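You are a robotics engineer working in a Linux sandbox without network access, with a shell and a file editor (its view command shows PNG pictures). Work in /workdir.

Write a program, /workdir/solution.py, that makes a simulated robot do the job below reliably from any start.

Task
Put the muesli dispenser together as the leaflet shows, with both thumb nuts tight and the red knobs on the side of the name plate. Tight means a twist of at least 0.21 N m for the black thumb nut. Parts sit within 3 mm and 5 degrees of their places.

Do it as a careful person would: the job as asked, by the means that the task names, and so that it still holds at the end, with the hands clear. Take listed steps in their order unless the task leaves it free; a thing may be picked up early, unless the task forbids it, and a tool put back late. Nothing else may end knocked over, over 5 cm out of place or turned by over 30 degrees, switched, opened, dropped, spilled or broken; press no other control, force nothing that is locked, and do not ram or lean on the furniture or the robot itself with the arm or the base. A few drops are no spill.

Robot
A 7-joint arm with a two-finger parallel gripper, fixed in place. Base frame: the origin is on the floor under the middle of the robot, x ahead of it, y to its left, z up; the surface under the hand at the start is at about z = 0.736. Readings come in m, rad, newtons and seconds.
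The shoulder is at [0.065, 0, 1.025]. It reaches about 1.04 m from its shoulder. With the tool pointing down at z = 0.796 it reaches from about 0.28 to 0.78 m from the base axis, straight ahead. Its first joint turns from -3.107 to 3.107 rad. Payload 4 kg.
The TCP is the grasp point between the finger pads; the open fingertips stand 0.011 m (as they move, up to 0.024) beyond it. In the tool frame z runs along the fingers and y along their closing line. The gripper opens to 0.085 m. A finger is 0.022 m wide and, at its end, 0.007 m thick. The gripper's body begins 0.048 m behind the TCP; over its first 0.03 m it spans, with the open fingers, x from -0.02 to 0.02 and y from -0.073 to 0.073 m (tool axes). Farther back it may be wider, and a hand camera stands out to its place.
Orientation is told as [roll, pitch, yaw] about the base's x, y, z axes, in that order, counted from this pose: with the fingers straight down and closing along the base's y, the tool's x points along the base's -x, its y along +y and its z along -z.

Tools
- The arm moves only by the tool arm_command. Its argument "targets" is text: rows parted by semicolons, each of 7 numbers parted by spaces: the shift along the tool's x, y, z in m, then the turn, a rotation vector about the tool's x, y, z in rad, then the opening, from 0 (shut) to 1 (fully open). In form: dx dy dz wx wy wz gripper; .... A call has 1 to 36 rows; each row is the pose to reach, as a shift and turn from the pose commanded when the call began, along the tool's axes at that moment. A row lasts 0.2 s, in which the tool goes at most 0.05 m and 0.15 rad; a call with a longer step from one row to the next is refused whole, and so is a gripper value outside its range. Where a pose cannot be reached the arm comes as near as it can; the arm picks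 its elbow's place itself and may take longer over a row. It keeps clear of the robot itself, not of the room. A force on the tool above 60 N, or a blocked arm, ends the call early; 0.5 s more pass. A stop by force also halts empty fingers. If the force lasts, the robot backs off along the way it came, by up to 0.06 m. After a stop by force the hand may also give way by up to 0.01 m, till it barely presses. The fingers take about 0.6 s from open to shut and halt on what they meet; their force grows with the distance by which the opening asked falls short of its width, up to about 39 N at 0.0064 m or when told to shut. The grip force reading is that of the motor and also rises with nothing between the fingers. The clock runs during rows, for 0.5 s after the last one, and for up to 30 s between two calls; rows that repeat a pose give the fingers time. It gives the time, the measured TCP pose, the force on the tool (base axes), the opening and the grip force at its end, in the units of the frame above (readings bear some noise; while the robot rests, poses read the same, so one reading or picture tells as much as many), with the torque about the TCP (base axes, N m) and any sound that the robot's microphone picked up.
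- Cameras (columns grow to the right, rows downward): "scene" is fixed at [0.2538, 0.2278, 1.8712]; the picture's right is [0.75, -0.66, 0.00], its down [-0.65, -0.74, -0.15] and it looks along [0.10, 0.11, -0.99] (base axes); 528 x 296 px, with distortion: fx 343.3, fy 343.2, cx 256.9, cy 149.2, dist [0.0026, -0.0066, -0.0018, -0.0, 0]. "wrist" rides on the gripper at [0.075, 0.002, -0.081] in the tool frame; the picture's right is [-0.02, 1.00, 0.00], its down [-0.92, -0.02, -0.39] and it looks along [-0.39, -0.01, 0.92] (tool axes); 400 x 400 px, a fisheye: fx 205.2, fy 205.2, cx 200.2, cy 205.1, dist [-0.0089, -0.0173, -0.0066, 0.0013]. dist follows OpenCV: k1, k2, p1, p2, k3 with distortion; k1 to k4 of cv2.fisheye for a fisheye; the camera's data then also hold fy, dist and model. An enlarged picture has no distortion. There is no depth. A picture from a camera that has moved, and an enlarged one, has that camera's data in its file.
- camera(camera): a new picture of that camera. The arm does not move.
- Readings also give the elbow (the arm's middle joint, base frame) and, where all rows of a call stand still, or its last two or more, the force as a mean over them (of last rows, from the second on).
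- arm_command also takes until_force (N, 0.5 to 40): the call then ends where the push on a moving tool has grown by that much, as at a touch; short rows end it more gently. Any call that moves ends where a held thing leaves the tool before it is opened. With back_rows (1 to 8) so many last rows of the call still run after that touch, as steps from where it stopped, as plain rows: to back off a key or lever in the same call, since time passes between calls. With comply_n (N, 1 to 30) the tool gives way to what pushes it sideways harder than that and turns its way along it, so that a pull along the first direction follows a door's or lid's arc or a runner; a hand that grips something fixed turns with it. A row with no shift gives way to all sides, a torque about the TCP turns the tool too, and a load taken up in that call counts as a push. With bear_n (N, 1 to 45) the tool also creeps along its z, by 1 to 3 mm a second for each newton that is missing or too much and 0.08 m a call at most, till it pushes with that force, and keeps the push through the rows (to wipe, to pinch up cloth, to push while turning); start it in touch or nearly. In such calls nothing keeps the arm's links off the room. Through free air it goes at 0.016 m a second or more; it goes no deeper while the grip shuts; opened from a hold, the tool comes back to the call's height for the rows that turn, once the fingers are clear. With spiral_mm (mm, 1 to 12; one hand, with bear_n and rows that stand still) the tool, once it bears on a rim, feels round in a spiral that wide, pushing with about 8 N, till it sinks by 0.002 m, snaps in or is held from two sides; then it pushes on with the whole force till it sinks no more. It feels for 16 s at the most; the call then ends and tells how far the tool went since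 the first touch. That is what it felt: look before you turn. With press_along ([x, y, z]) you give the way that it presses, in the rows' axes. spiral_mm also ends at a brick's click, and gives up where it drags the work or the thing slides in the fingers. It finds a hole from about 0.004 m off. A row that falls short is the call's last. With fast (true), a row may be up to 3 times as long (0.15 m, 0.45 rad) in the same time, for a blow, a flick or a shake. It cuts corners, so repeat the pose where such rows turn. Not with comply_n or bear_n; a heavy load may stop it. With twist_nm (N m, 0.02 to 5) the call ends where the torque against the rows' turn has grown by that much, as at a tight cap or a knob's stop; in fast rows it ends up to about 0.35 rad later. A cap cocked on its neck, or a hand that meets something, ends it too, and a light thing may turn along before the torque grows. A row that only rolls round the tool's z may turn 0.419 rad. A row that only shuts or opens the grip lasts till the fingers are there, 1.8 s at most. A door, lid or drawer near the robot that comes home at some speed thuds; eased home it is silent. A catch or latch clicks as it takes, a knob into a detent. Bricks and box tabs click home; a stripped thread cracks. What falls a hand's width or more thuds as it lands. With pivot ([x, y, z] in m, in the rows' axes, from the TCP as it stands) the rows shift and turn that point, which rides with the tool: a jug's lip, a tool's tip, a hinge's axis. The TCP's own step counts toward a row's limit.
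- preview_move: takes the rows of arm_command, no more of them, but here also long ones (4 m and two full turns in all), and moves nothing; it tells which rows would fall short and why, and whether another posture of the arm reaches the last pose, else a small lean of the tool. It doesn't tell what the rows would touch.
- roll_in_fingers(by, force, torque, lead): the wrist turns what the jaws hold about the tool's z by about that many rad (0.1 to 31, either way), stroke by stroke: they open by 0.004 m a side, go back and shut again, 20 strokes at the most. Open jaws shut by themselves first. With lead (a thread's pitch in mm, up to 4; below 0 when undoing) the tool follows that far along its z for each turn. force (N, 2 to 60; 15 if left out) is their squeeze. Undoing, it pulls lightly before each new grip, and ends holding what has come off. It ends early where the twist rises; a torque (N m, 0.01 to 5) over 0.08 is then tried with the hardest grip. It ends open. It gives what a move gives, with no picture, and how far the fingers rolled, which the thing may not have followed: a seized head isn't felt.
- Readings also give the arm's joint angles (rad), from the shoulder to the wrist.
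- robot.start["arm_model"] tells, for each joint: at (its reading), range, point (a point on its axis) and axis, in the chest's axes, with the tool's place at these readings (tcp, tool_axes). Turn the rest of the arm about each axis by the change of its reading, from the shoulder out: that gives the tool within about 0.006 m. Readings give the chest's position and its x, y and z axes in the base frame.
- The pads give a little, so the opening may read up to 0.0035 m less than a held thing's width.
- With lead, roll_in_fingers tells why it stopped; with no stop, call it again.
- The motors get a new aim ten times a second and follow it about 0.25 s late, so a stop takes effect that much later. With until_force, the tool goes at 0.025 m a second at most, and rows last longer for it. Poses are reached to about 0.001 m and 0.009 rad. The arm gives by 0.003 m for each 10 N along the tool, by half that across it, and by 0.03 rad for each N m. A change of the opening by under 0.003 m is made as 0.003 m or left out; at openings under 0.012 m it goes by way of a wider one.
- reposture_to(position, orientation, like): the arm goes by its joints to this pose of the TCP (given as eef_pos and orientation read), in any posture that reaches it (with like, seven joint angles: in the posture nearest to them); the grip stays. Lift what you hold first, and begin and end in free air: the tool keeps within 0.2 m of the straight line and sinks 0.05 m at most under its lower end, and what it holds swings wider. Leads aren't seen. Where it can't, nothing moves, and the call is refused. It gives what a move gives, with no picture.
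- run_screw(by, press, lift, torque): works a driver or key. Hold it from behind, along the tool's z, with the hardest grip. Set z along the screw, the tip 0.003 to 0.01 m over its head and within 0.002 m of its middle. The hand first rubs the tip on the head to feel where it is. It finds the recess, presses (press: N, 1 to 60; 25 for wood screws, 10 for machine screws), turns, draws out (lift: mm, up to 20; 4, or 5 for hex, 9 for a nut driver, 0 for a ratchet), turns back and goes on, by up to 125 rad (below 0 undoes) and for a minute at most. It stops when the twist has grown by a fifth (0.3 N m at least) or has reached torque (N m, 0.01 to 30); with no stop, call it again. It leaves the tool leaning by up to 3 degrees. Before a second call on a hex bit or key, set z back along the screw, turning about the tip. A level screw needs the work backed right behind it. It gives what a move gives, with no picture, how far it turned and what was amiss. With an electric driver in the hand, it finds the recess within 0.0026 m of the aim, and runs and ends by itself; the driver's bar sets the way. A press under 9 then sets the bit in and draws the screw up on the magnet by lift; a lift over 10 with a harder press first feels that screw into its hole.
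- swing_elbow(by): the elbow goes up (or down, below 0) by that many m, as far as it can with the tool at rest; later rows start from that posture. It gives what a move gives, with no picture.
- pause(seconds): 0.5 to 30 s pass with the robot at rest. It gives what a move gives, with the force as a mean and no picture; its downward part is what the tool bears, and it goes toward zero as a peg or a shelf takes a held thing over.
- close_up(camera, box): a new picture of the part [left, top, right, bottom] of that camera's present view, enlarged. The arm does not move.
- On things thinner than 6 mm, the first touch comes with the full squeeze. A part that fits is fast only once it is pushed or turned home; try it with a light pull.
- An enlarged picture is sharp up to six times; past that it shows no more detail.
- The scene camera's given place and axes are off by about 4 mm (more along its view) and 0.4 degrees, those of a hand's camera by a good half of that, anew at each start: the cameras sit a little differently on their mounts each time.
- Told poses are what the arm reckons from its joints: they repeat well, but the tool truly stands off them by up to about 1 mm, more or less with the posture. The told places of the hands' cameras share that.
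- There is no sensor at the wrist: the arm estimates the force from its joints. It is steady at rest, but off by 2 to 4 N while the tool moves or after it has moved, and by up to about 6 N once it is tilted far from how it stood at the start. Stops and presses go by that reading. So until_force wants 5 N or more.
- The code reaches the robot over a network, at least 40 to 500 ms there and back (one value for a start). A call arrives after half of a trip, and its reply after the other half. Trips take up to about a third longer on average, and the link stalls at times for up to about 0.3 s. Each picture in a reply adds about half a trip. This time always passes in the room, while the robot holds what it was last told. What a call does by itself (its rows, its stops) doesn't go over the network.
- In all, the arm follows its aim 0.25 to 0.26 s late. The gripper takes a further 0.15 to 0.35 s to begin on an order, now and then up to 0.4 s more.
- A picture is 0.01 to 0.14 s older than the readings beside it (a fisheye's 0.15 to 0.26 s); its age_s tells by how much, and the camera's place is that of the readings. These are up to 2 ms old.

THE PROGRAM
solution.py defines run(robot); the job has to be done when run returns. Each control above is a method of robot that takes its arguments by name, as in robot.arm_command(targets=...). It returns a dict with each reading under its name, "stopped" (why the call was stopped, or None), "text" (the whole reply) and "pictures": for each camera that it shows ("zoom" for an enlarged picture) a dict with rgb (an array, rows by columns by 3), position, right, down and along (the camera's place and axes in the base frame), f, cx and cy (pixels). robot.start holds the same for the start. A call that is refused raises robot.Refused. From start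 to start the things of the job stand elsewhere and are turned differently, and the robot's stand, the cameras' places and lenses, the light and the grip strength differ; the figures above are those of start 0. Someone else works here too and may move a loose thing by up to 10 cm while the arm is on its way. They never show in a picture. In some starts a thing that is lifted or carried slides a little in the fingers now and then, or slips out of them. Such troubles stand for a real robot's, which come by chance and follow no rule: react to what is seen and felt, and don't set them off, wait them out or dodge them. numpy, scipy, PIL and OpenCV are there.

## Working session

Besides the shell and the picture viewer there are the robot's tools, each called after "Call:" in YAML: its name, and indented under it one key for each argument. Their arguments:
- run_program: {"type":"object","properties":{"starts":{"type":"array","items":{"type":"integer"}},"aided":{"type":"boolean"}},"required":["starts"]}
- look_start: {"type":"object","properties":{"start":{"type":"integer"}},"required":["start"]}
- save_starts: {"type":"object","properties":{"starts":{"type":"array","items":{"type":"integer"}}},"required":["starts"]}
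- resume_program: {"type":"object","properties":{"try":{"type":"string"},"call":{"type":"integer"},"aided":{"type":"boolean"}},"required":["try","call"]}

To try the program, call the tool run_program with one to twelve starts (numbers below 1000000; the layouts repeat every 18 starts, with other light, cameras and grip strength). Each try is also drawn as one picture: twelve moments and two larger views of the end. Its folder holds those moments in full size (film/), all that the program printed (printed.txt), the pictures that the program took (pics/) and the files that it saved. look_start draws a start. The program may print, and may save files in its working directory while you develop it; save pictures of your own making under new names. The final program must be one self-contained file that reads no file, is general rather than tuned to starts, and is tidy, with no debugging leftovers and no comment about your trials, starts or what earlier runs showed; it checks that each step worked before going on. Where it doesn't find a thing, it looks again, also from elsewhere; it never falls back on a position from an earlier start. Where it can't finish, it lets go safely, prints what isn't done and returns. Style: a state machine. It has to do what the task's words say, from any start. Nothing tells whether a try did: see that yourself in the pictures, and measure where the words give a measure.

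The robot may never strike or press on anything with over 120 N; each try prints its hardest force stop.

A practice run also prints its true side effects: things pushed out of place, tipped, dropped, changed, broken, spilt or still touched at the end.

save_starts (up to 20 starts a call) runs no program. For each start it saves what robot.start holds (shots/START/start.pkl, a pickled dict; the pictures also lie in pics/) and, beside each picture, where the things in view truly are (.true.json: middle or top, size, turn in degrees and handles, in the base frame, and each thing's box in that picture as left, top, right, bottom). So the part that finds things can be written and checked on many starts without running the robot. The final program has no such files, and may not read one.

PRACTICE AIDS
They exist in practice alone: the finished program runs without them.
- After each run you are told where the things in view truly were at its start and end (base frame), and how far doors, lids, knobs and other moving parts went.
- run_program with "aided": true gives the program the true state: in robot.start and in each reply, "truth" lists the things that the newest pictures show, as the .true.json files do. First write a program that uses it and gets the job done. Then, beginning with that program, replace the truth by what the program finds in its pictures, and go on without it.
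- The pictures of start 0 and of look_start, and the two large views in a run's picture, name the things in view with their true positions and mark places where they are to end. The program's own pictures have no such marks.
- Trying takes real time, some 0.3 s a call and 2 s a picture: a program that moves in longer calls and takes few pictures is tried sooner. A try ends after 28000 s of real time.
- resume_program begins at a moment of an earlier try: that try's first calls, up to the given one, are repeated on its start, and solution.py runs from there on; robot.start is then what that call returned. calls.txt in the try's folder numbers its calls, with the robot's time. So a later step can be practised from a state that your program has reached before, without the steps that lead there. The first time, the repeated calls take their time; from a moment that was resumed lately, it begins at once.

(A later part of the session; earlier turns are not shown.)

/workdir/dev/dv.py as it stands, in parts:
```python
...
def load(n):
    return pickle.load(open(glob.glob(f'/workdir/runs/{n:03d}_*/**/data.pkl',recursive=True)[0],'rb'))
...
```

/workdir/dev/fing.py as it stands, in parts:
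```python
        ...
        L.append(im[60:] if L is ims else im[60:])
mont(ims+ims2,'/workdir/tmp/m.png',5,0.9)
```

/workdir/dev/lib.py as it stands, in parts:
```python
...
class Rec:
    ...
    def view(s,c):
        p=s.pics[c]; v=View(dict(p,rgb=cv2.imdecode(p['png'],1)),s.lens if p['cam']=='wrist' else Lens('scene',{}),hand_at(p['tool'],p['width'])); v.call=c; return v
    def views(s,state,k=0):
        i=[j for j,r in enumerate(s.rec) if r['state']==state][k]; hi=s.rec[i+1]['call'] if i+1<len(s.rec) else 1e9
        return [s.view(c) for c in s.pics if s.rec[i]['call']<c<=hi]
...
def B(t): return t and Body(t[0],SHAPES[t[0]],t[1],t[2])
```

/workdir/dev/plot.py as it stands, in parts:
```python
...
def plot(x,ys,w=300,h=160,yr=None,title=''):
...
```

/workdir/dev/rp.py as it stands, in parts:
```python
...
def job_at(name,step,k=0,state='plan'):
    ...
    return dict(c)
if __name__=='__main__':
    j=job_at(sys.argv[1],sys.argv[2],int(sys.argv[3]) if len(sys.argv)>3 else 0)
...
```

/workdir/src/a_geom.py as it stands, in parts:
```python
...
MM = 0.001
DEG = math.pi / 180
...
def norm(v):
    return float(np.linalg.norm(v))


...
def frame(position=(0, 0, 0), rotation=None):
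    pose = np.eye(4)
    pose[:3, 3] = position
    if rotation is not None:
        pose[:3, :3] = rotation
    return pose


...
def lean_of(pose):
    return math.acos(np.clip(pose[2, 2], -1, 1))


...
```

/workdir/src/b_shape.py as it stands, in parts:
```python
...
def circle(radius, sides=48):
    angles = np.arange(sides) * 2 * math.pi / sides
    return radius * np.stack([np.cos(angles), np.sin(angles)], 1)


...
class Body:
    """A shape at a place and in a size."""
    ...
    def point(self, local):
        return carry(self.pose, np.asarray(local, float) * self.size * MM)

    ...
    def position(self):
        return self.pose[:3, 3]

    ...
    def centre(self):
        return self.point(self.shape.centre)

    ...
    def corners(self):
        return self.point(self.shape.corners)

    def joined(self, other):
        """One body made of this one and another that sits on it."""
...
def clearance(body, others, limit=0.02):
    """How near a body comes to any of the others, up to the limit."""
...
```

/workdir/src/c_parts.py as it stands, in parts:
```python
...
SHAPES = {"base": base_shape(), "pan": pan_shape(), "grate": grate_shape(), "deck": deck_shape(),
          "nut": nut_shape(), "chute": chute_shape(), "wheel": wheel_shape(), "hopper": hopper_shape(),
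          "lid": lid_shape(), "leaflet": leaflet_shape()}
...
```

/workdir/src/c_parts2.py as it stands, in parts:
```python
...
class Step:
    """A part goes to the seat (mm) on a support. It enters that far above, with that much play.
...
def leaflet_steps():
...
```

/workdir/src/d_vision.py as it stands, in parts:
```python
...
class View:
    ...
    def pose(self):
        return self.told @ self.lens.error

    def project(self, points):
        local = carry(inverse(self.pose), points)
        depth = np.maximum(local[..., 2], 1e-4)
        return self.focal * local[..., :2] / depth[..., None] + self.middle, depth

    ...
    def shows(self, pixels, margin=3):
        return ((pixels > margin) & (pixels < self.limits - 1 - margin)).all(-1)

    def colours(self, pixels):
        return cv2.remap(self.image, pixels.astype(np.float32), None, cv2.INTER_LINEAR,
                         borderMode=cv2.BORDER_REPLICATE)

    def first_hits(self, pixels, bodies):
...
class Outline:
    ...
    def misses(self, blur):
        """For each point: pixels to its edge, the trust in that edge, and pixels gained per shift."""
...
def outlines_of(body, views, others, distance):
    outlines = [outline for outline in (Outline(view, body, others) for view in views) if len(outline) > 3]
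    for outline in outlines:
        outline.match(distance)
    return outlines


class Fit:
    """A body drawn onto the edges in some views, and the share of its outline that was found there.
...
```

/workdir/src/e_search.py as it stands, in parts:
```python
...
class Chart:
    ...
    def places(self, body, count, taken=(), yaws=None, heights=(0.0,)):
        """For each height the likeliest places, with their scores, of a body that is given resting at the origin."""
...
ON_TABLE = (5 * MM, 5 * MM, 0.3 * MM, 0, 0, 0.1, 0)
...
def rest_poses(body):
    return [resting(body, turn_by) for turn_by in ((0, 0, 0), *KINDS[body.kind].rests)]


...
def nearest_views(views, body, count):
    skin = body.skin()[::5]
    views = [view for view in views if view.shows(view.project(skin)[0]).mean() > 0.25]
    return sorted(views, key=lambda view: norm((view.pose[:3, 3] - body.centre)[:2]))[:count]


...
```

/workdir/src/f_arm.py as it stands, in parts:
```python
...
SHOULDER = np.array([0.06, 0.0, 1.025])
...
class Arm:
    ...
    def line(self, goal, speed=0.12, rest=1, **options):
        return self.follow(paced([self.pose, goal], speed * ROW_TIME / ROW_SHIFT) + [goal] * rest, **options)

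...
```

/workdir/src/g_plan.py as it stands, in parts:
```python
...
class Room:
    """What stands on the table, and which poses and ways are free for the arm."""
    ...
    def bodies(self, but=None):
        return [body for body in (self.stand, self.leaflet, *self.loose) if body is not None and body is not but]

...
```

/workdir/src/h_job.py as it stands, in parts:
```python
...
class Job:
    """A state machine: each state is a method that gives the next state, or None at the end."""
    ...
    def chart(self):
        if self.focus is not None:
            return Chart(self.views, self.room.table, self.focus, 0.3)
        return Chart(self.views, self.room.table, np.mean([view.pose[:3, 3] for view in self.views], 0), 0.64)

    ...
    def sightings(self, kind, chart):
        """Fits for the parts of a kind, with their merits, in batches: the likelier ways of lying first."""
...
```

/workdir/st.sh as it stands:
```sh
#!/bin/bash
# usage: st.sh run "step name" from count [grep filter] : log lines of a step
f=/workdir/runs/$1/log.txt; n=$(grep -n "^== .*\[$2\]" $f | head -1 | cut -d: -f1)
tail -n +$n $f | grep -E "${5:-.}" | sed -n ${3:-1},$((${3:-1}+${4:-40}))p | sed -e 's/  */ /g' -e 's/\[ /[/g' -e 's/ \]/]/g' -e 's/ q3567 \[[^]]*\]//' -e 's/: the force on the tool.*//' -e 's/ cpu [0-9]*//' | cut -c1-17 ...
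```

```bash
cd /workdir/dev && cat > top.py <<'EOF'
from rp import *
def top(room,extra=(),k=520):
    im=np.full((760,600,3),255,'u1'); px=lambda p:np.column_stack([(p[:,0]+0.1)*k,380-(p[:,1]-room.stand.position[1]*0.8)*k]).astype('i4')
    for r in (0.33,0.72,0.9): cv2.circle(im,tuple(int(x) for x in px(SHOULDER[None])[0]),int(r*k),(220,220,220),1)
    cv2.polylines(im,[px(room.known_top)],True,(0,200,200))
    for b in room.bodies()+list(extra):
        cv2.polylines(im,[cv2.convexHull(px(b.corners()))],True,(0,0,255) if b in extra else (0,0,0)); cv2.putText(im,b.kind[:3],tuple(int(x) for x in px(b.centre[None])[0]-(10,-3)),0,0.4,(200,0,0))
    return im
if __name__=='__main__':
    cv2.imwrite('/workdir/tmp/m.png',np.hstack([top(job_at(n,'pan').room) for n in sys.argv[1:]]))
EOF
python3 top.py 017_start115 017_start122; sed -n 160,200p ../src/c_parts.py; grep -m14 found ../runs/017_start122/log.txt | tail -3; sed -n 60,137p ../src/c_parts.py
```

```text
    return math.sqrt(0.0575 ** 2 - (0.037 - (FULL_OPENING - opening) / 2) ** 2) - 0.033


def hand_shape(opening):
    """Fingers, linkage, body, wrist and the boxes of the cameras, about the TCP."""
    half, tip = opening / MM / 2, fingertip(opening) / MM
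    swing = 0.8 * (1 - opening / FULL_OPENING)
    knuckle = np.array([30.6 + 31.5 * math.cos(swing) + 4.1 * math.sin(swing),
                        -83.5 + 31.5 * math.sin(swing) - 4.1 * math.cos(swing)])
    shape = Shape(7)

    def plate(outline, depth):
        for side in SIDES:
            shape.prism(*[np.array([(x, side * y, z) for y, z in outline]) for x in (-depth, depth)], HAND)

    plate([(half, tip), (half + 7.5, tip), (half + 7.5, tip - 37.5), (half, tip - 37.5)], 11)
    plate([(half + 7, tip - 5), (half + 13, tip - 7), (half + 14.5, tip - 38), (half + 7, tip - 38)], 7.5)
    plate([(half + 2, tip - 39), (half + 13, tip - 38), (half + 30, tip - 47), knuckle + (7, 0),
           knuckle + (2, -7), (10, -85), (6, -75)], 19.5)
    shape.block((-31, 31), (-43, 43), (-112, -68), HAND, rounding=12)
    shape.block((-16, 16), (-20, 20), (-80, -57), HAND)
    shape.drum(38, (-140, -85), HAND, spacing=10)
    shape.drum(42, (-350, -140), HAND, spacing=20)
    shape.block((30, 92), (-47, 47), (-152, -118), HAND)
    shape.block((-66, -30), (-25, 25), (-113, -66), HAND)
    shape.block((-18, 18), (-23, 23), (-16, 16), HAND, frame((86, 0, -93), turn([0, -0.43, 0])))
    shape.block((30, 80), (-10, 10), (-115, -88), HAND)
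    return shape


def hand_at(pose, opening):
    key = round(min(max(opening, 0), FULL_OPENING) / MM)
    if key not in HAND_SHAPES:
        HAND_SHAPES[key] = hand_shape(key * MM)
    return Body("hand", HAND_SHAPES[key], pose)

  found nut [623.8  28.7 743.4] lean 0 share 0.81 cpu 0
  found nut [551.9 892.3 748.6] lean 90 share 0.68 cpu 0
  found pan [137.7 412.5 744.2] lean 0 share 0.64 cpu 1
            shape.edge([(side * x, 0, 11), (side * x, side * 42, 11)], radius=1.0, always=True, spacing=42)
    return shape


def deck_shape():
    shape = Shape(4)
    height = (0.2, DECK_TOP - 0.3)
    shape.block((-34.2, 34.2), (-37.8, 37.8), height, RED)
    for side in SIDES:
        shape.block((side * 81.8, side * 99.7), (-37.8, 37.8), height, RED)
        shape.block((side * 99.7, side * 152.9), (-17.9, 17.9), height, RED)
        for rim in SIDES:
            shape.block((side * 34.2, side * 81.8), (rim * 23.8, rim * 37.8), height, RED)
        shape.drum(4.45, (DECK_TOP - 2, DECK_TOP - 0.25), DARK, frame((side * POST_X, 0, 0)), 4.45, 1.5)
    return shape


def nut_shape():
    shape = Shape(1.5, blur=0.6)
    shape.drum(8, (0, 5), DARK)
    shape.prism(level(circle(14, 12), 5), level(circle(14, 12), NUT_TOP), DARK, upright((0, 0, 0), 15 * DEG))
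    shape.edge(shape.corners[-12:], closed=True, always=True, spacing=2.4)
    for z in (0, NUT_TOP):
        shape.edge(level(circle(4.2), z), closed=True, always=True)
    return shape


def chute_shape():
    """The slots are in the walls at either end of y."""
    shape = Shape(2.5)
    floor = CHUTE_SHOULDER + 4
    shape.prism(level(oblong(20, 20), 0), level(oblong(23, 23), 16))
    shape.block((-23, 23), (-23, 23), (16, CHUTE_SHOULDER))
    shape.block((-29, 29), (-29, 29), (CHUTE_SHOULDER, floor))
    cheek = [(4.5, floor), (25, floor), (25, CHUTE_TOP), (7.4, CHUTE_TOP), (4.5, CHUTE_TOP - 5)]
    for side in SIDES:
        shape.block((side * 25, side * 29), (-29, 29), (floor, CHUTE_TOP))
        shape.block((-4.5, 4.5), (side * 25, side * 29), (floor, CHUTE_AXLE - 4))
        for half in SIDES:
            shape.prism(*[np.array([(half * x, side * y, z) for x, z in cheek]) for y in (25, 29)])
    return shape


def wheel_shape():
    """About the middle of the paddles; the knob is on the side of -y."""
    shape = Shape(2.5)
    for k in range(3):
        shape.block((-20.5, 20.5), (-22, 22), (-1.55, 1.55), RED, frame(rotation=turn([0, k * math.pi / 3, 0])), 1.4)
    shape.drum(7, (-22, 22), RED, ALONG_Y)
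    shape.drum(4, (-40, 34), PLAIN, ALONG_Y)
    shape.drum(14, (-43, -40), RED, ALONG_Y)
    shape.block((-4, 4), (-63.1, -42), (-14.1, 14.1), RED, rounding=3.6)
    return shape


def hopper_shape():
    shape = Shape(4, openings=((19.9, 0), (20.2, 13), (46, HOPPER_TOP)))
    shape.drum(23.6, (0, HOPPER_FLANGE), top_radius=24.4)
    shape.drum(31.1, (HOPPER_FLANGE, 14))
    shape.drum(26, (14, 51), top_radius=49.6)
    shape.drum(50, (52, HOPPER_TOP - 0.3))
    shape.drum(50.35, (51.3, 54.2), DARK)
    shape.drum(50.35, (128.9, HOPPER_TOP - 0.35), DARK)
    for radius, z, spacing in ((19.8, 0, 1.5), (20.1, 13, 1.5), (47, HOPPER_TOP, 5)):
        shape.edge(level(circle(radius, 72), z), closed=True, always=True, spacing=spacing)
    return shape


def lid_shape():
    shape = Shape(3)
    shape.drum(43.5, (0, LID_BRIM), top_radius=46, spacing=6)
    shape.drum(52.1, (LID_BRIM, 11))
    shape.drum(51.5, (11, 15.5), top_radius=11.5)
    shape.drum(11.9, (15.5, LID_TOP - 2), DARK, spacing=1.5)
    shape.drum(11.9, (LID_TOP - 2, LID_TOP), DARK, top_radius=10, spacing=1.5)
    return shape
```

View /workdir/tmp/m.png

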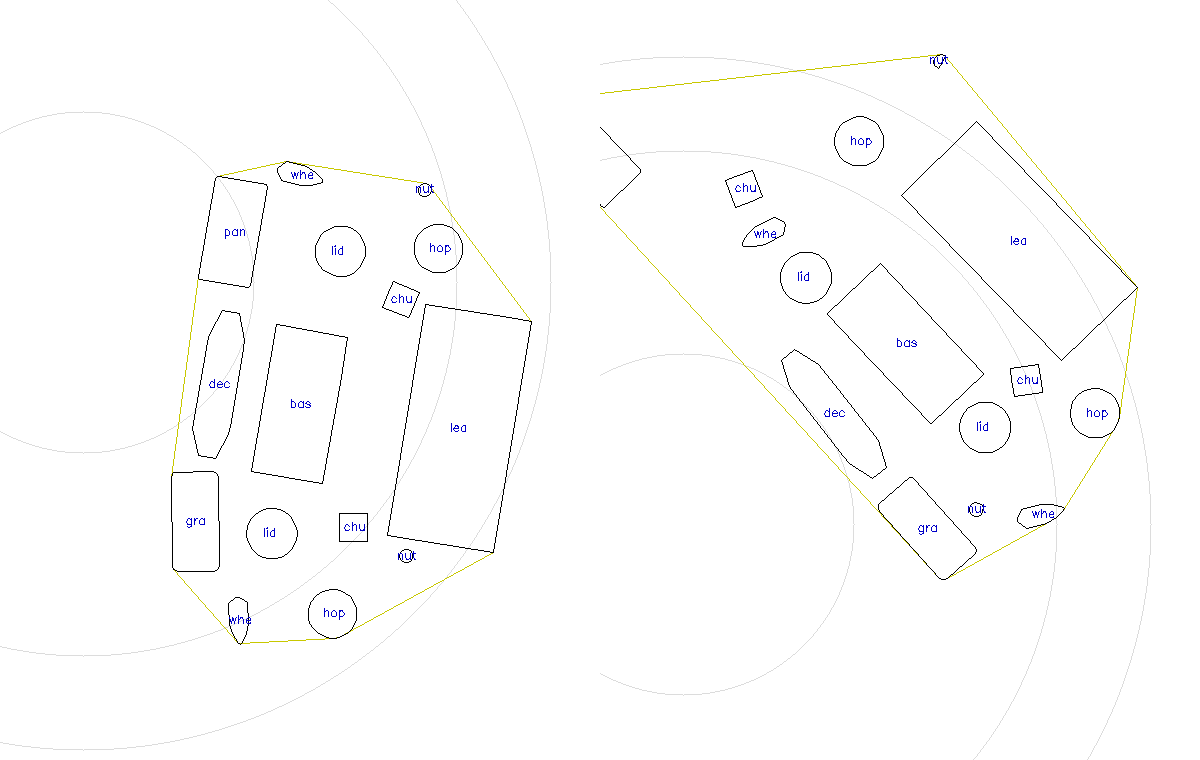

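```bash
cd /workdir/dev && cat > t.py <<'EOF'
from rp import *
j=job_at('017_start122','pan'); R=j.R; j.views=R.views('survey'); j.focus=None
j.room.loose=[b for b in j.room.loose if b.kind!='nut']
ch=j.chart(); body=Body('nut',SHAPES['nut'],frame(),j.room.stand.size); ims=[]
for sc,b in ch.places(rest_poses(body)[0],12,j.room.bodies()):
    vs=nearest_views(j.views,b,4); f=Fit(b,vs,j.room.bodies(),frame(b.centre),ON_TABLE,5*MM,2*MM)
    print('%.2f'%sc,b.centre,'%.2f %d trust %.2f'%(f.share,f.count,f.trust),'%.3f'%clearance(b,j.room.bodies()))
EOF
python3 t.py; python3 rp.py 017_start113 "right chute" 1 | cut -c1-300;  python3 rp.py 017_start115 "right chute" 1| cut -c1-300; python3 rp.py 017_start118 "right chute" 1| cut -c1-300; cd ..; ./st.sh 017_start121 "left chute" 1 200 "grip |TROUBLE|found|== (set_down|bring)|fit_load" | head -30; ./st.sh 017_start120 "left chute" 1 200 "grip |TROUBLE|found|== (set_down|bring)|fit_load" | head -34
```

```text
0.36 [0.623 0.029 0.743] 0.81 639 trust 0.47 0.020
0.32 [0.528 0.534 0.743] 0.70 400 trust 0.39 0.020
0.28 [0.811 0.647 0.743] 0.00 0 trust 0.00 0.020
0.24 [0.801 0.652 0.743] 0.00 0 trust 0.00 0.020
0.24 [0.921 0.667 0.743] 0.00 0 trust 0.00 0.020
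0.24 [0.721 0.034 0.743] 0.48 297 trust 0.18 -0.001
0.22 [0.751 0.267 0.743] 0.11 168 trust 0.04 -0.005
0.22 [0.978 0.532 0.743] 0.00 0 trust 0.00 0.020
0.21 [0.968 0.549 0.743] 0.00 0 trust 0.00 0.020
0.21 [0.773 0.039 0.743] 0.36 203 trust 0.13 -0.003
0.19 [0.068 0.344 0.743] 0.18 317 trust 0.09 0.020
0.19 [0.168 0.319 0.743] 0.45 526 trust 0.25 0.020
seat (-0.06042535024849999, 0.45669756724255256)
chute [0.508 0.081 0.811] r 0.455 lean 0 rests False {'reach': 16, 'strain': 20, 'base': 68}
goal {'reach': 12, 'strain': 22, 'ok': 60, 'base': 10} [(0.0, array([-0., -0.,  8.])), (0.0, array([-0., -0.,  8.])), (0.0, array([  1., -10.,   8.])), (0.0, array([  1., -10.,   8.])), (0.0, array([-1., 10.,  8.])), (0.0, array([-1., 10.,  8.])), (0.0, array([  3., -20.,   8.])), (0.0, array([  3.,
None 1.4021825790405273
seat (-0.4022338782377736, 0.4619963449220381)
chute [ 0.671 -0.032  0.774] r 0.612 lean 0 rests True {'ok': 54, 'reach': 28, 'hopper': 12, 'strain': 10}
goal {'reach': 12, 'strain': 20, 'ok': 62, 'base': 10} [(0.0, array([ 0., -0., 13.])), (0.0, array([ 0., -0., 13.])), (0.0, array([  2., -10.,  13.])), (0.0, array([  2., -10.,  13.])), (0.0, array([-2., 10., 13.])), (0.0, array([-2., 10., 13.])), (0.0, array([  5., -19.,  14.])), (0.0, array([  5.,
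(array([ -3., 612., 814.,   0.,  -0.,  71.]), False) 0.033687591552734375
seat (0.09425730750557781, 0.5465167857155426)
chute [0.613 0.036 0.806] r 0.554 lean 88 rests False {'strain': 12, 'base': 12, 'reach': 20}
goal {'reach': 16, 'ok': 62, 'strain': 16, 'base': 10} [(0.0, array([-0., -0.,  6.])), (0.0, array([-0., -0.,  6.])), (0.0, array([  1., -10.,   6.])), (0.0, array([  1., -10.,   6.])), (0.0, array([-1., 10.,  6.])), (0.0, array([-1., 10.,  6.])), (0.0, array([  2., -20.,   6.])), (0.0, array([  2.,
None 0.7880756855010986
 grip chute cost 0.00 w 57.5 polar [-25. 613. 829. 0. -0. -25.] 
 fit_load57 chute 0.95/575 moved [0.6 -0. -0.2] [-0.2 -0.1 -0.] true [-0.4 0.7 -0.2] tilt 0/0.2 yaw -0.1 
== bring [left chute] call 467
!! TROUBLE bring left chute test drop
 found chute [608.2 -340.5 772.4] lean 90 share 0.83
 grip chute cost 0.00 w 57.5 polar [-16. 608. 829. 0. -0. -31.] ASIDE
 fit_load61 chute 0.97/572 moved [-0.9 0.3 -0.2] [0.3 0.3 0.] true [-0. 0.7 0.5] tilt 0/0.4 yaw 0.2 
== set_down [left chute] call 489
 fit_load62 chute 0.91/570 moved [-1. -0. -0.2] [0.1 0.4 0.] true [-0.6 -0.3 -0.1] tilt 0/0.2 yaw -0.4 
 grip chute cost 0.00 w 57.5 polar [24. 393. 829. 0. 0. 6.] ASIDE
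 fit_load65 chute 0.92/570 moved [-0.8 -0.6 -0.2] [0. 0.3 -0.] true [0. 0.3 0.4] tilt 0/0.1 yaw 0.4 
== set_down [left chute] call 508
 fit_load66 chute 0.91/570 moved [-0.9 -0.7 -0.3] [-0. 0.3 -0.1] true [-0.9 -0.2 -0.] tilt 0/0.1 yaw 0.4 
 grip chute cost 0.00 w 57.5 polar [24. 393. 829. 0. 0. 6.] ASIDE
 fit_load69 chute 0.93/574 moved [-0.5 -0.5 -0.1] [0.1 0. 0.] true [-0.7 -0.3 0.6] tilt 0/0.1 yaw 0.1 
== set_down [left chute] call 527
 fit_load70 chute 0.92/574 moved [-0.6 -0.6 -0.2] [0. 0.1 0.] true [-0.9 -0.2 0.] tilt 0/0.1 yaw 0.1 
 grip chute cost 0.00 w 57.5 polar [24. 393. 829. 0. 0. 6.] ASIDE
 fit_load73 chute 0.93/570 moved [-0.6 -0.9 -0.] [-0. 0.1 0.] true [-0.8 0.1 0.2] tilt 0/0.1 yaw 0.0 
== set_down [left chute] call 546
 fit_load74 chute 0.89/570 moved [-0.7 -1. -0.1] [-0.1 0.2 0.] true [-0.7 0.1 0.1] tilt 0/0.1 yaw 0.0 
 grip chute cost 0.00 w 57.5 polar [24. 393. 829. 0. 0. 6.] ASIDE
 fit_load77 chute 0.94/570 moved [-0.6 -0.5 -0.2] [0.1 0.1 0.] true [-0.2 -0.2 -0.] tilt 0/0.4 yaw -0.0 
== set_down [left chute] call 565
 fit_load78 chute 0.92/570 moved [-0.6 -0.6 -0.3] [0.1 0.1 0.] true [-0.5 -0.1 -0.6] tilt 0/0.2 yaw -0.0 
 grip chute cost 0.00 w 57.5 polar [24. 393. 829. 0. 0. 6.] ASIDE
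 fit_load81 chute 0.93/570 moved [-0.5 0.1 -0.2] [0.1 -0. 0.] true [-0.7 0.1 -0.1] tilt 0/0.2 yaw -0.0 
== set_down [left chute] call 584
 fit_load82 chute 0.93/570 moved [-0.6 0.1 -0.3] [0.1 0. 0.] true [-0.6 0.6 0.5] tilt 1/0.3 yaw -0.0 
 grip chute cost 0.00 w 57.5 polar [24. 393. 829. 0. 0. 6.] ASIDE
 grip chute cost 0.00 w 56.4 polar [67. 578. 822. 0. -0. 48.] 
 fit_load81 chute 0.89/579 moved [-0.3 0.6 -0.3] [0.5 -0.1 0.1] true [0.3 -0.8 0.3] tilt 0/0.2 yaw 0.2 
== bring [left chute] call 345
!! TROUBLE bring left chute test drop
 found chute [259.8 211.7 766.] lean 90 share 0.89
 grip chute cost 0.00 w 56.4 polar [17. 694. 823. 9. -5. 60.] ASIDE
 fit_load85 chute 0.98/522 moved [-0.5 -0. -0.1] [0.3 0.1 0.] true [-0.6 -1.2 0.5] tilt 0/0.1 yaw -0.2 
== set_down [left chute] call 368
 fit_load86 chute 0.98/522 moved [-0.4 0. -0.1] [0.3 0. 0.] true [0.6 0.3 0.6] tilt 0/0.1 yaw -0.3 
 grip chute cost 0.10 w 56.4 polar [13. 365. 822. 0. 0. -73.] ASIDE
 fit_load89 chute 0.91/578 moved [-0.4 0.5 -0.3] [0.2 -0. -0.] true [0.4 -0.3 0.5] tilt 0/0.2 yaw 0.0 
== set_down [left chute] call 388
 fit_load90 chute 0.91/578 moved [-0.3 0.4 -0.4] [0.3 -0. -0.1] true [-0.3 0.1 0.] tilt 0/0.3 yaw -0.2 
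 grip chute cost 0.10 w 56.4 polar [13. 365. 822. 0. 0. -13.] ASIDE
 fit_load93 chute 0.91/578 moved [0.2 -0.2 -0.1] [-0.3 0.2 -0.1] true [-0. 0.1 0.3] tilt 0/0.2 yaw 0.3 
== set_down [left chute] call 407
 fit_load94 chute 0.92/577 moved [0.2 -0.1 -0.1] [-0.3 0.1 -0.1] true [-0.7 -0.1 0.9] tilt 0/0.1 yaw -0.3 
 grip chute cost 0.10 w 56.4 polar [13. 365. 822. 0. 0. -13.] ASIDE
 fit_load97 chute 0.91/576 moved [0.1 -0. -0.1] [-0.2 0.2 -0.1] true [-0.3 0.6 1.2] tilt 0/0.2 yaw 0.2 
== set_down [left chute] call 426
 fit_load98 chute 0.91/576 moved [0.1 -0. -0.1] [-0.2 0.2 -0.1] true [-0.4 0.4 0.3] tilt 0/0.1 yaw -0.3 
 grip chute cost 0.10 w 56.4 polar [13. 365. 822. 0. 0. -13.] ASIDE
 fit_load101 chute 0.90/576 moved [0.7 0.3 -0.1] [-0.1 -0.2 0.1] true [-0.8 -0.1 0.8] tilt 0/0.2 yaw 0.0 
== set_down [left chute] call 445
 fit_load102 chute 0.91/577 moved [0.6 0.3 -0.2] [-0.1 -0.2 0.1] true [-0.3 -0.4 0.2] tilt 0/0.2 yaw 0.0 
 grip chute cost 0.10 w 56.4 polar [13. 365. 822. 0. 0. -13.] ASIDE
 fit_load105 chute 0.91/576 moved [0.3 -0.1 0.1] [-0.4 0.1 -0.1] true [0. 0.3 0.5] tilt 0/0.2 yaw 0.3 
== set_down [left chute] call 464
 fit_load106 chute 0.91/576 moved [0.3 -0. 0.] [-0.3 0.1 -0.1] true [-0.8 0.1 0.5] tilt 0/0.2 yaw 0.3 
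 grip chute cost 0.10 w 56.4 polar [13. 365. 822. 0. 0. -13.] ASIDE
!! TROUBLE approach left chute the chute is not where it was
 grip chute cost 0.40 w 56.4 polar [46. 289. 783. 0. -0. 38.] ASIDE
 fit_load111 chute 0.84/322 moved [0.3 -0.5 0.5] [-0.2 -0.2 0.3] true [0.1 -1.2 1.3] tilt 90/90.0 yaw 12.0 
== set_down [right chute] call 491
```

```bash
cd /workdir && cat src/b_shape.py | sed -n 95,202p; cat dev/sub.py; cd dev; cat > cand.py <<'EOF'
from rp import *
import multiprocessing as mp
def one(name):
    R=Rec(name); steps=leaflet_steps(); out=[]; seen=set()
    for i,r in enumerate(R.rec):
        if r['state']!='find_parts': continue
        k=max(x for x in range(i) if R.rec[x]['state'] in('survey','look_about')); lo,hi=R.rec[k]['call'],R.rec[k+1]['call']
        key=(r['left'],R.rec[k]['state'],len(r['loose']))
        if key in seen or i+1>=len(R.rec): continue
        seen.add(key)
        kinds=[b[0] for b in R.rec[i+1]['loose']][len(r['loose']):]
        j=Job.__new__(Job); j.room=room=Room(r['table']); room.stand=B(r['stand']); room.leaflet=B(r['leaflet']); room.loose=[B(b) for b in r['loose']]
        j.built=r['built']; j.focus=r['focus']; j.mirages=[]
        for s in steps:
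            if s.name in j.built: room.stand=room.stand.joined(Body(s.kind,SHAPES[s.kind],room.stand.pose@j.built[s.name],room.stand.size))
        if not kinds: continue
        j.views=[R.view(c) for c in R.pics if lo<c<=hi]; ch=j.chart(); j.steps=[Step('x','x','base',(0,0,0),0,0)]
        for kind in dict.fromkeys(kinds):
            T={tuple(t['centre']):t for n,t in R.d['truth'][kind] if lo<n<=hi}
            for batch,S in enumerate(j.sightings(kind,ch)):
                for m,f in S:
                    d=[(norm(f.body.point(f.body.shape.centre)-t['centre']),abs(t['tilt']-lean_of(f.body.pose)/DEG)) for t in T.values()]
                    out.append(dict(run=name,i=i,lo=lo,hi=hi,kind=kind,batch=batch,merit=m,share=f.share,trust=f.trust,count=f.count,pose=f.body.pose,err=min(d,default=(9,9)),loose=[(b.kind,b.pose,b.size) for b in room.loose]))
            room.loose+=[B(b) for b in R.rec[i+1]['loose'][len(r['loose']):] if b[0]==kind]
    return out
if __name__=='__main__':
    names=[n.split('/')[-2] for n in sorted(glob.glob('/workdir/runs/%s_*/rec.pkl'%sys.argv[1]))]
    with mp.Pool(2) as p: out=sum(p.map(one,names,1),[])
    pickle.dump(out,open('/workdir/tmp/cand%s.pkl'%sys.argv[1],'wb')); print(len(out))
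EOF
time python3 cand.py 017
```

```text
        foot, top = level(circle(radius, sides), z[0]), level(circle(top_radius or radius, sides), z[1])
        self.prism(foot, top, paint, place, ribs=False, spacing=spacing)
        if top_radius is None:
            self.edge(carry(place, [(0, 0, z[0]), (0, 0, z[1])]), radius=radius, spacing=spacing)


class Body:
    """A shape at a place and in a size."""

    def __init__(self, kind, shape, pose, size=1.0):
        self.kind, self.shape, self.pose, self.size = kind, shape, pose, size

    def at(self, pose):
        return Body(self.kind, self.shape, pose, self.size)

    def point(self, local):
        return carry(self.pose, np.asarray(local, float) * self.size * MM)

    def local(self, points):
        return carry(inverse(self.pose), points) / (self.size * MM)

    def seat(self, local, yaw=0.0):
        """The pose at a point of the body, turned about the body's z."""
        return self.pose @ upright(np.asarray(local, float) * self.size * MM, yaw)

    @property
    def position(self):
        return self.pose[:3, 3]

    @property
    def centre(self):
        return self.point(self.shape.centre)

    @property
    def reach(self):
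        return self.shape.reach * self.size * MM

    @property
    def bottom(self):
        return self.corners()[:, 2].min()

    def is_like(self, other):
        distance, angle = misfit(self.kind, self.pose, other.pose)
        return self.kind == other.kind and distance < 6 * MM and angle < 10 * DEG

    def first_hits(self, eye, rays, depth, paint):
        """Lower depth, and set paint, where the unit rays from the eye meet this body first."""
        origin, rays = self.local(eye), rays @ self.pose[:3, :3]
        for planes, colour, centre, reach, _ in self.shape.solids:
            offset = centre - origin
            near = np.flatnonzero(offset @ offset - (rays @ offset) ** 2 < reach ** 2)
            if not near.size:
                continue
            slope = rays[near] @ planes[:, :3].T + 1e-12
            cut = -(planes[:, :3] @ origin + planes[:, 3]) / slope * self.size * MM
            enter = np.where(slope < 0, cut, -np.inf).max(1)
            hit = (enter > 0) & (enter < np.where(slope > 0, cut, np.inf).min(1)) & (enter < depth[near])
            depth[near[hit]], paint[near[hit]] = enter[hit], colour

    def seen_through(self, eye, points):
        eye = self.local(eye)
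        rays = self.local(points) - eye
        slopes = rays[:, :2] / (rays[:, 2:] + 1e-9)
        return np.all([np.linalg.norm(eye[:2] + slopes * (height - eye[2]), axis=1) < radius
                       for radius, height in self.shape.openings], 0)

    def distance_to(self, points, limit):
        """A lower bound on the distance from the points, no more than the limit."""
        scale = self.size * MM
        points, least = self.local(points), limit / scale
        points = points[np.linalg.norm(points - self.shape.centre, axis=1) < self.shape.reach + least]
        for planes, _, _, _, corners in self.shape.solids if len(points) else ():
            outside = np.maximum(np.maximum(corners.min(0) - points, points - corners.max(0)), 0)
            rough = np.linalg.norm(outside, axis=1)
            near = rough <= max(least, 0)
            if near.any():
                depth = (points[near] @ planes[:, :3].T + planes[:, 3]).max(1)
                least = min(least, np.where(depth > 0, np.maximum(depth, rough[near]), depth).min())
        return least * scale

    def skin(self):
        return self.point(self.shape.points)

    def corners(self):
        return self.point(self.shape.corners)

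    def joined(self, other):
        """One body made of this one and another that sits on it."""
        shape, added = copy.deepcopy(self.shape), other.shape
        for _, paint, _, _, corners in added.solids:
            shape.solid(self.local(other.point(corners)), paint)
        shape.points = np.vstack([shape.points, self.local(other.skin())])
        shape.directions = np.vstack([shape.directions, added.directions @ other.pose[:3, :3].T @ self.pose[:3, :3]])
        shape.radii, shape.always = np.append(shape.radii, added.radii), np.append(shape.always, added.always)
        return Body(self.kind, shape, self.pose, self.size)


def clearance(body, others, limit=0.02):
    """How near a body comes to any of the others, up to the limit."""
    least, skin = limit, body.skin()
    for other in others:
        if norm(other.centre - body.centre) < other.reach + body.reach + least:
            least = other.distance_to(skin, least)
            if least < 0:
                break
            least = body.distance_to(other.skin()[::2], least)
    return least

def sub(p,a,b):
    p='/workdir/'+p; s=open(p).read(); assert s.count(a)==1,(p,s.count(a),a); open(p,'w').write(s.replace(a,b,1))
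def between(p,a,b,new):
    p='/workdir/'+p; s=open(p).read(); i=s.index(a); j=s.index(b,i+1) if b else len(s); open(p,'w').write(s[:i]+new+s[j:])
781
real	7m36.622s
user	14m44.684s
sys	0m1.640s
```

```bash
cd /workdir/dev; cat > cand2.py <<'EOF'
from rp import *
import multiprocessing as mp
C=pickle.load(open('/workdir/tmp/cand017.pkl','rb'))
def metrics(body,views,others):
    found=[];plain=[];col=[];per=[]
    for ol in outlines_of(body,views,others,2*MM):
        v=ol.view; P,g,t,sp,_=ol.misses(0.7*MM); px,d=v.project(P); k=v.focal/np.median(d)*MM
        idx=np.unique((px/max(2.5*k,2)).astype(int),axis=0,return_index=True)[1]; found+=list(t[idx]>0.12); per.append(np.mean(t[idx]>0.12) if len(idx)>10 else 1)
        c=v.project(body.corners())[0]; G=np.stack(np.meshgrid(*np.linspace(c.min(0),c.max(0),24).T),-1).reshape(-1,2); G=G[v.shows(G)]
        own,paint=v.first_hits(G,[body]); G=G[own<v.first_hits(G,others+[v.hand])[0]]
        G=G[np.linalg.norm(G[:,None]-px,axis=2).min(1)>max(2.5*k,2.5)]
        if len(G):
            cs=v.colours(G[:,None]+np.array([(0,0),(1,0),(-1,0),(0,1),(0,-1)])*max(1.5*k,1.5)); l=cs.mean(2)+25
            plain+=list(np.ptp(l,axis=1)/l.mean(1)); ref=np.median(v.image[::8,::8].reshape(-1,3),0); col+=list(cs[:,0]/ref)
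    return dict(cover=np.mean(found or [0]),n=len(found),worst=min(per or [0]),plain=np.mean(np.array(plain or [0])<0.2),np=len(plain),col=np.median(col or [(0,0,0)],0))
def one(name):
    R=Rec(name); out=[]; key=None
    for c in C:
        if c['run']!=name: continue
        if key!=c['i']:
            key=c['i']; r=R.rec[key]; V=[R.view(x) for x in R.pics if c['lo']<x<=c['hi']]; st=B(r['stand'])
            for s in leaflet_steps():
                if s.name in r['built']: st=st.joined(Body(s.kind,SHAPES[s.kind],st.pose@r['built'][s.name],st.size))
        b=Body(c['kind'],SHAPES[c['kind']],c['pose'],st.size); O=[st,B(r['leaflet'])]+[B(x) for x in c['loose']]
        out.append(dict(c,**metrics(b,nearest_views(V,b,4),O),z=b.bottom-r['table']))
    return out
if __name__=='__main__':
    with mp.Pool(2) as p: out=sum(p.map(one,sorted({c['run'] for c in C}),1),[])
    pickle.dump(out,open('/workdir/tmp/cand2.pkl','wb'))
    import matplotlib; matplotlib.use('Agg'); import matplotlib.pyplot as plt
    f,A=plt.subplots(2,4,figsize=(14,7))
    for a,k in zip(A.ravel(),("deck","pan","grate","hopper","lid","chute","wheel","nut")):
        for c in out:
            if c['kind']==k: a.plot(c['cover'],c['plain'],'os^v'[min(c['batch'],3)],ms=4,color='g' if c['err'][0]<0.008 and c['err'][1]<15 else 'orange' if c['err'][0]<0.035 else 'r')
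        a.set_title(k); a.set_xlim(0.2,1.02); a.set_ylim(0,1.02); a.grid()
    plt.tight_layout(); plt.savefig('/workdir/tmp/m.png',dpi=85)
EOF
time python3 cand2.py
```

```text
Traceback (most recent call last):
  File "/workdir/dev/cand2.py", line 30, in <module>
    import matplotlib; matplotlib.use('Agg'); import matplotlib.pyplot as plt
    ^^^^^^^^^^^^^^^^^
ModuleNotFoundError: No module named 'matplotlib'

real	0m15.773s
user	0m27.522s
sys	0m0.615s
```

View /workdir/tmp/m.png

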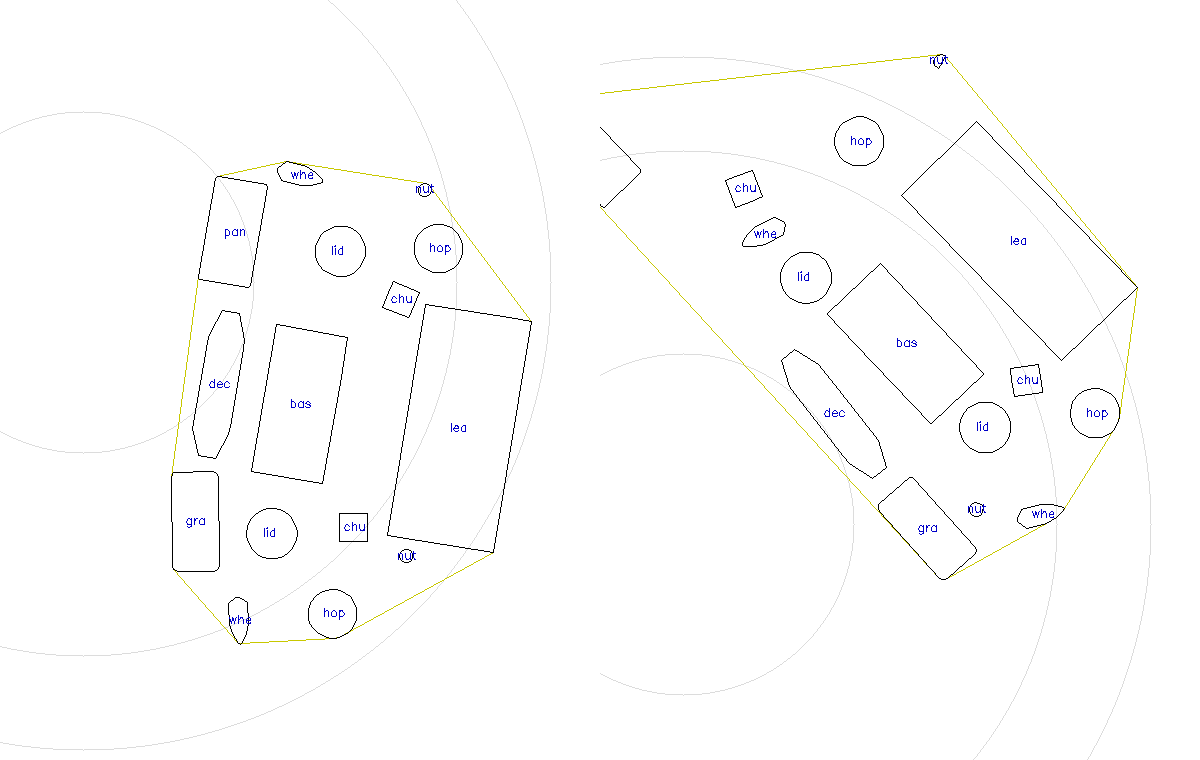

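```bash
cd /workdir/dev; sed -i '/import matplotlib/,$d' cand2.py; cat > cand3.py <<'EOF'
import pickle,cv2,numpy as np,sys
out=pickle.load(open('/workdir/tmp/cand2.pkl','rb')); ims=[]
for k in ("deck","pan","grate","hopper","lid","chute","wheel","nut"):
    im=np.full((300,300,3),255,'u1')
    for g in range(11): cv2.line(im,(10+28*g,10),(10+28*g,290),(160,)*3 if g%5==0 else (230,)*3); cv2.line(im,(10,10+28*g),(290,10+28*g),(160,)*3 if g%5==0 else (230,)*3)
    for c in out:
        if c['kind']==k: cv2.circle(im,(int(10+280*eval(sys.argv[1],dict(c))),int(290-280*eval(sys.argv[2],dict(c)))),3,(0,160,0) if c['err'][0]<0.008 and (c['err'][1]<15 or k=='wheel') else (0,170,255) if c['err'][0]<0.035 else (0,0,255),-1 if c['batch']<2 else 1,cv2.LINE_AA)
    cv2.putText(im,k,(14,280),0,0.6,0); ims.append(im)
cv2.imwrite('/workdir/tmp/m.png',np.vstack([np.hstack(ims[:4]),np.hstack(ims[4:])]))
EOF
python3 cand3.py cover plain
```

```text
(no output)
```

View /workdir/tmp/m.png

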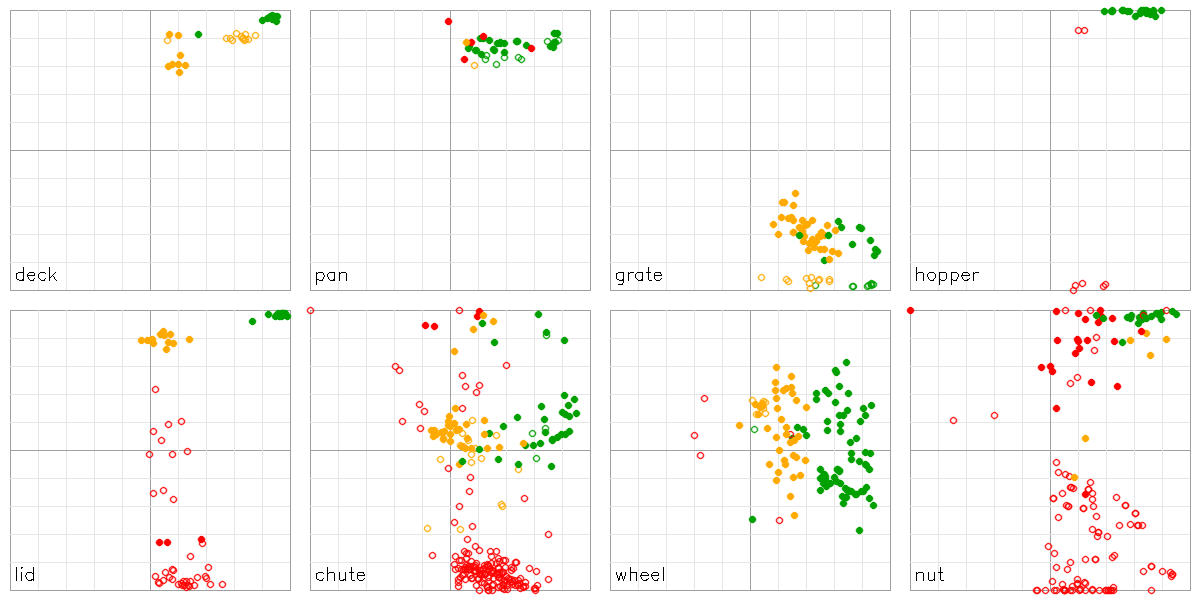

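```bash
cd /workdir/dev; python3 - <<'EOF'
import pickle,numpy as np
np.set_printoptions(suppress=True,precision=2)
out=pickle.load(open('/workdir/tmp/cand2.pkl','rb'))
for k,th in (('nut',0.8),('chute',0.35),('pan',0.7),('hopper',0.8)):
    T=[c for c in out if c['kind']==k and c['err'][0]<0.008 and c['err'][1]<15]
    print(k,'true n',min(c['n'] for c in T),'worst',np.sort([c['worst'] for c in T])[:4],'col',np.min([c['col'] for c in T],0),np.max([c['col'] for c in T],0),'score',np.sort([c['merit']-c['share'] for c in T])[:3])
    for c in sorted([c for c in out if c['kind']==k and c['err'][0]>0.035 and c['plain']>th],key=lambda c:-c['cover'])[:14 if k=='nut' else 5]:
        print('  ',c['run'][-3:],c['batch'],c['pose'][:3,3],'sc %.2f sh %.2f cov %.2f n %d worst %.2f plain %.2f/%d'%(c['merit']-c['share'],c['share'],c['cover'],c['n'],c['worst'],c['plain'],c['np']),c['col'])
EOF
```

```text
nut true n 108 worst [0.6  0.68 0.72 0.73] col [0.22 0.25 0.27] [0.41 0.44 0.56] score [0.3  0.32 0.36]
   122 3 [0.49 0.6  0.75] sc 0.34 sh 0.93 cov 0.92 n 12 worst 0.92 plain 1.00/1 [0.79 0.87 0.9 ]
   120 2 [0.29 0.55 0.83] sc 0.42 sh 0.78 cov 0.83 n 24 worst 0.83 plain 0.98/108 [0.14 0.14 0.14]
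   122 1 [0.48 0.61 0.75] sc 0.33 sh 0.82 cov 0.83 n 29 worst 0.81 plain 0.92/53 [0.85 0.95 1.01]
   115 1 [1.03 0.3  0.74] sc 0.51 sh 0.83 cov 0.73 n 48 worst 0.73 plain 0.89/151 [0.2  0.13 0.02]
   122 1 [0.55 0.9  0.75] sc 0.43 sh 0.68 cov 0.72 n 47 worst 0.72 plain 0.97/167 [0.22 0.12 0.05]
   119 1 [1.   0.69 0.74] sc 0.52 sh 0.72 cov 0.69 n 54 worst 0.69 plain 0.98/139 [0.24 0.14 0.13]
   121 1 [1.03 0.28 0.76] sc 0.55 sh 0.77 cov 0.68 n 56 worst 0.68 plain 1.00/124 [0.2  0.13 0.08]
   119 1 [0.99 0.68 0.74] sc 0.54 sh 0.69 cov 0.67 n 61 worst 0.67 plain 0.96/135 [0.24 0.14 0.14]
   120 2 [0.29 0.55 0.82] sc 0.43 sh 0.66 cov 0.67 n 21 worst 0.67 plain 0.90/121 [0.15 0.15 0.14]
   113 3 [ 0.58 -0.22  0.77] sc 0.43 sh 0.67 cov 0.66 n 105 worst 0.59 plain 0.86/390 [0.23 0.25 0.28]
   123 3 [0.43 0.41 0.75] sc 0.64 sh 0.94 cov 0.64 n 14 worst 0.64 plain 1.00/0 [0. 0. 0.]
   122 1 [0.57 0.86 0.75] sc 0.47 sh 0.70 cov 0.63 n 52 worst 0.63 plain 0.89/174 [0.18 0.1  0.04]
   121 1 [1.02 0.28 0.76] sc 0.57 sh 0.76 cov 0.63 n 59 worst 0.63 plain 0.97/124 [0.21 0.13 0.09]
   122 1 [-0.06  0.22  0.75] sc 0.43 sh 0.66 cov 0.61 n 33 worst 0.61 plain 0.86/73 [0.13 0.12 0.1 ]
chute true n 260 worst [0.53 0.54 0.56 0.58] col [0.23 0.23 0.22] [1.57 1.66 1.69] score [0.47 0.49 0.5 ]
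   119 3 [0.56 0.22 0.83] sc 0.34 sh 0.67 cov 0.70 n 90 worst 0.70 plain 0.80/86 [0.99 1.01 1.02]
   119 0 [0.2  0.63 0.73] sc 0.59 sh 0.58 cov 0.61 n 157 worst 0.61 plain 0.99/158 [1.04 1.03 1.02]
   120 2 [0.41 0.36 0.89] sc 0.63 sh 0.65 cov 0.60 n 434 worst 0.52 plain 0.73/888 [1.11 0.86 0.61]
   119 1 [0.24 0.66 0.76] sc 0.64 sh 0.75 cov 0.60 n 134 worst 0.60 plain 0.98/211 [1.03 1.02 1.01]
   120 2 [0.41 0.36 0.9 ] sc 0.64 sh 0.64 cov 0.59 n 402 worst 0.50 plain 0.70/844 [1.09 0.85 0.61]
pan true n 212 worst [0.06 0.21 0.22 0.22] col [0.22 0.24 0.26] [0.32 0.38 0.45] score [0.26 0.28 0.28]
   122 0 [-0.13  0.72  0.74] sc 0.28 sh 0.80 cov 0.79 n 173 worst 0.75 plain 0.86/324 [1.19 1.09 1.04]
   123 0 [ 0.55 -0.15  0.74] sc 0.35 sh 0.63 cov 0.62 n 165 worst 0.49 plain 0.91/308 [1.18 1.13 1.05]
   120 0 [-0.12  0.77  0.74] sc 0.29 sh 0.61 cov 0.58 n 251 worst 0.49 plain 0.88/425 [1.14 1.11 1.06]
   115 0 [-0.04 -0.69  0.73] sc 0.25 sh 0.63 cov 0.55 n 226 worst 0.43 plain 0.82/410 [1.04 1.05 0.99]
   119 0 [0.15 0.75 0.73] sc 0.30 sh 0.55 cov 0.50 n 260 worst 0.43 plain 0.96/430 [1.06 1.04 1.04]
hopper true n 350 worst [0.66 0.67 0.67 0.68] col [0.76 0.83 0.84] [1.54 1.67 1.76] score [0.25 0.26 0.31]
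   119 3 [0.63 0.11 0.83] sc 0.30 sh 0.67 cov 0.62 n 756 worst 0.57 plain 0.93/751 [1.29 1.31 1.29]
   119 3 [0.63 0.11 0.84] sc 0.29 sh 0.64 cov 0.60 n 754 worst 0.55 plain 0.93/755 [1.29 1.31 1.29]
```

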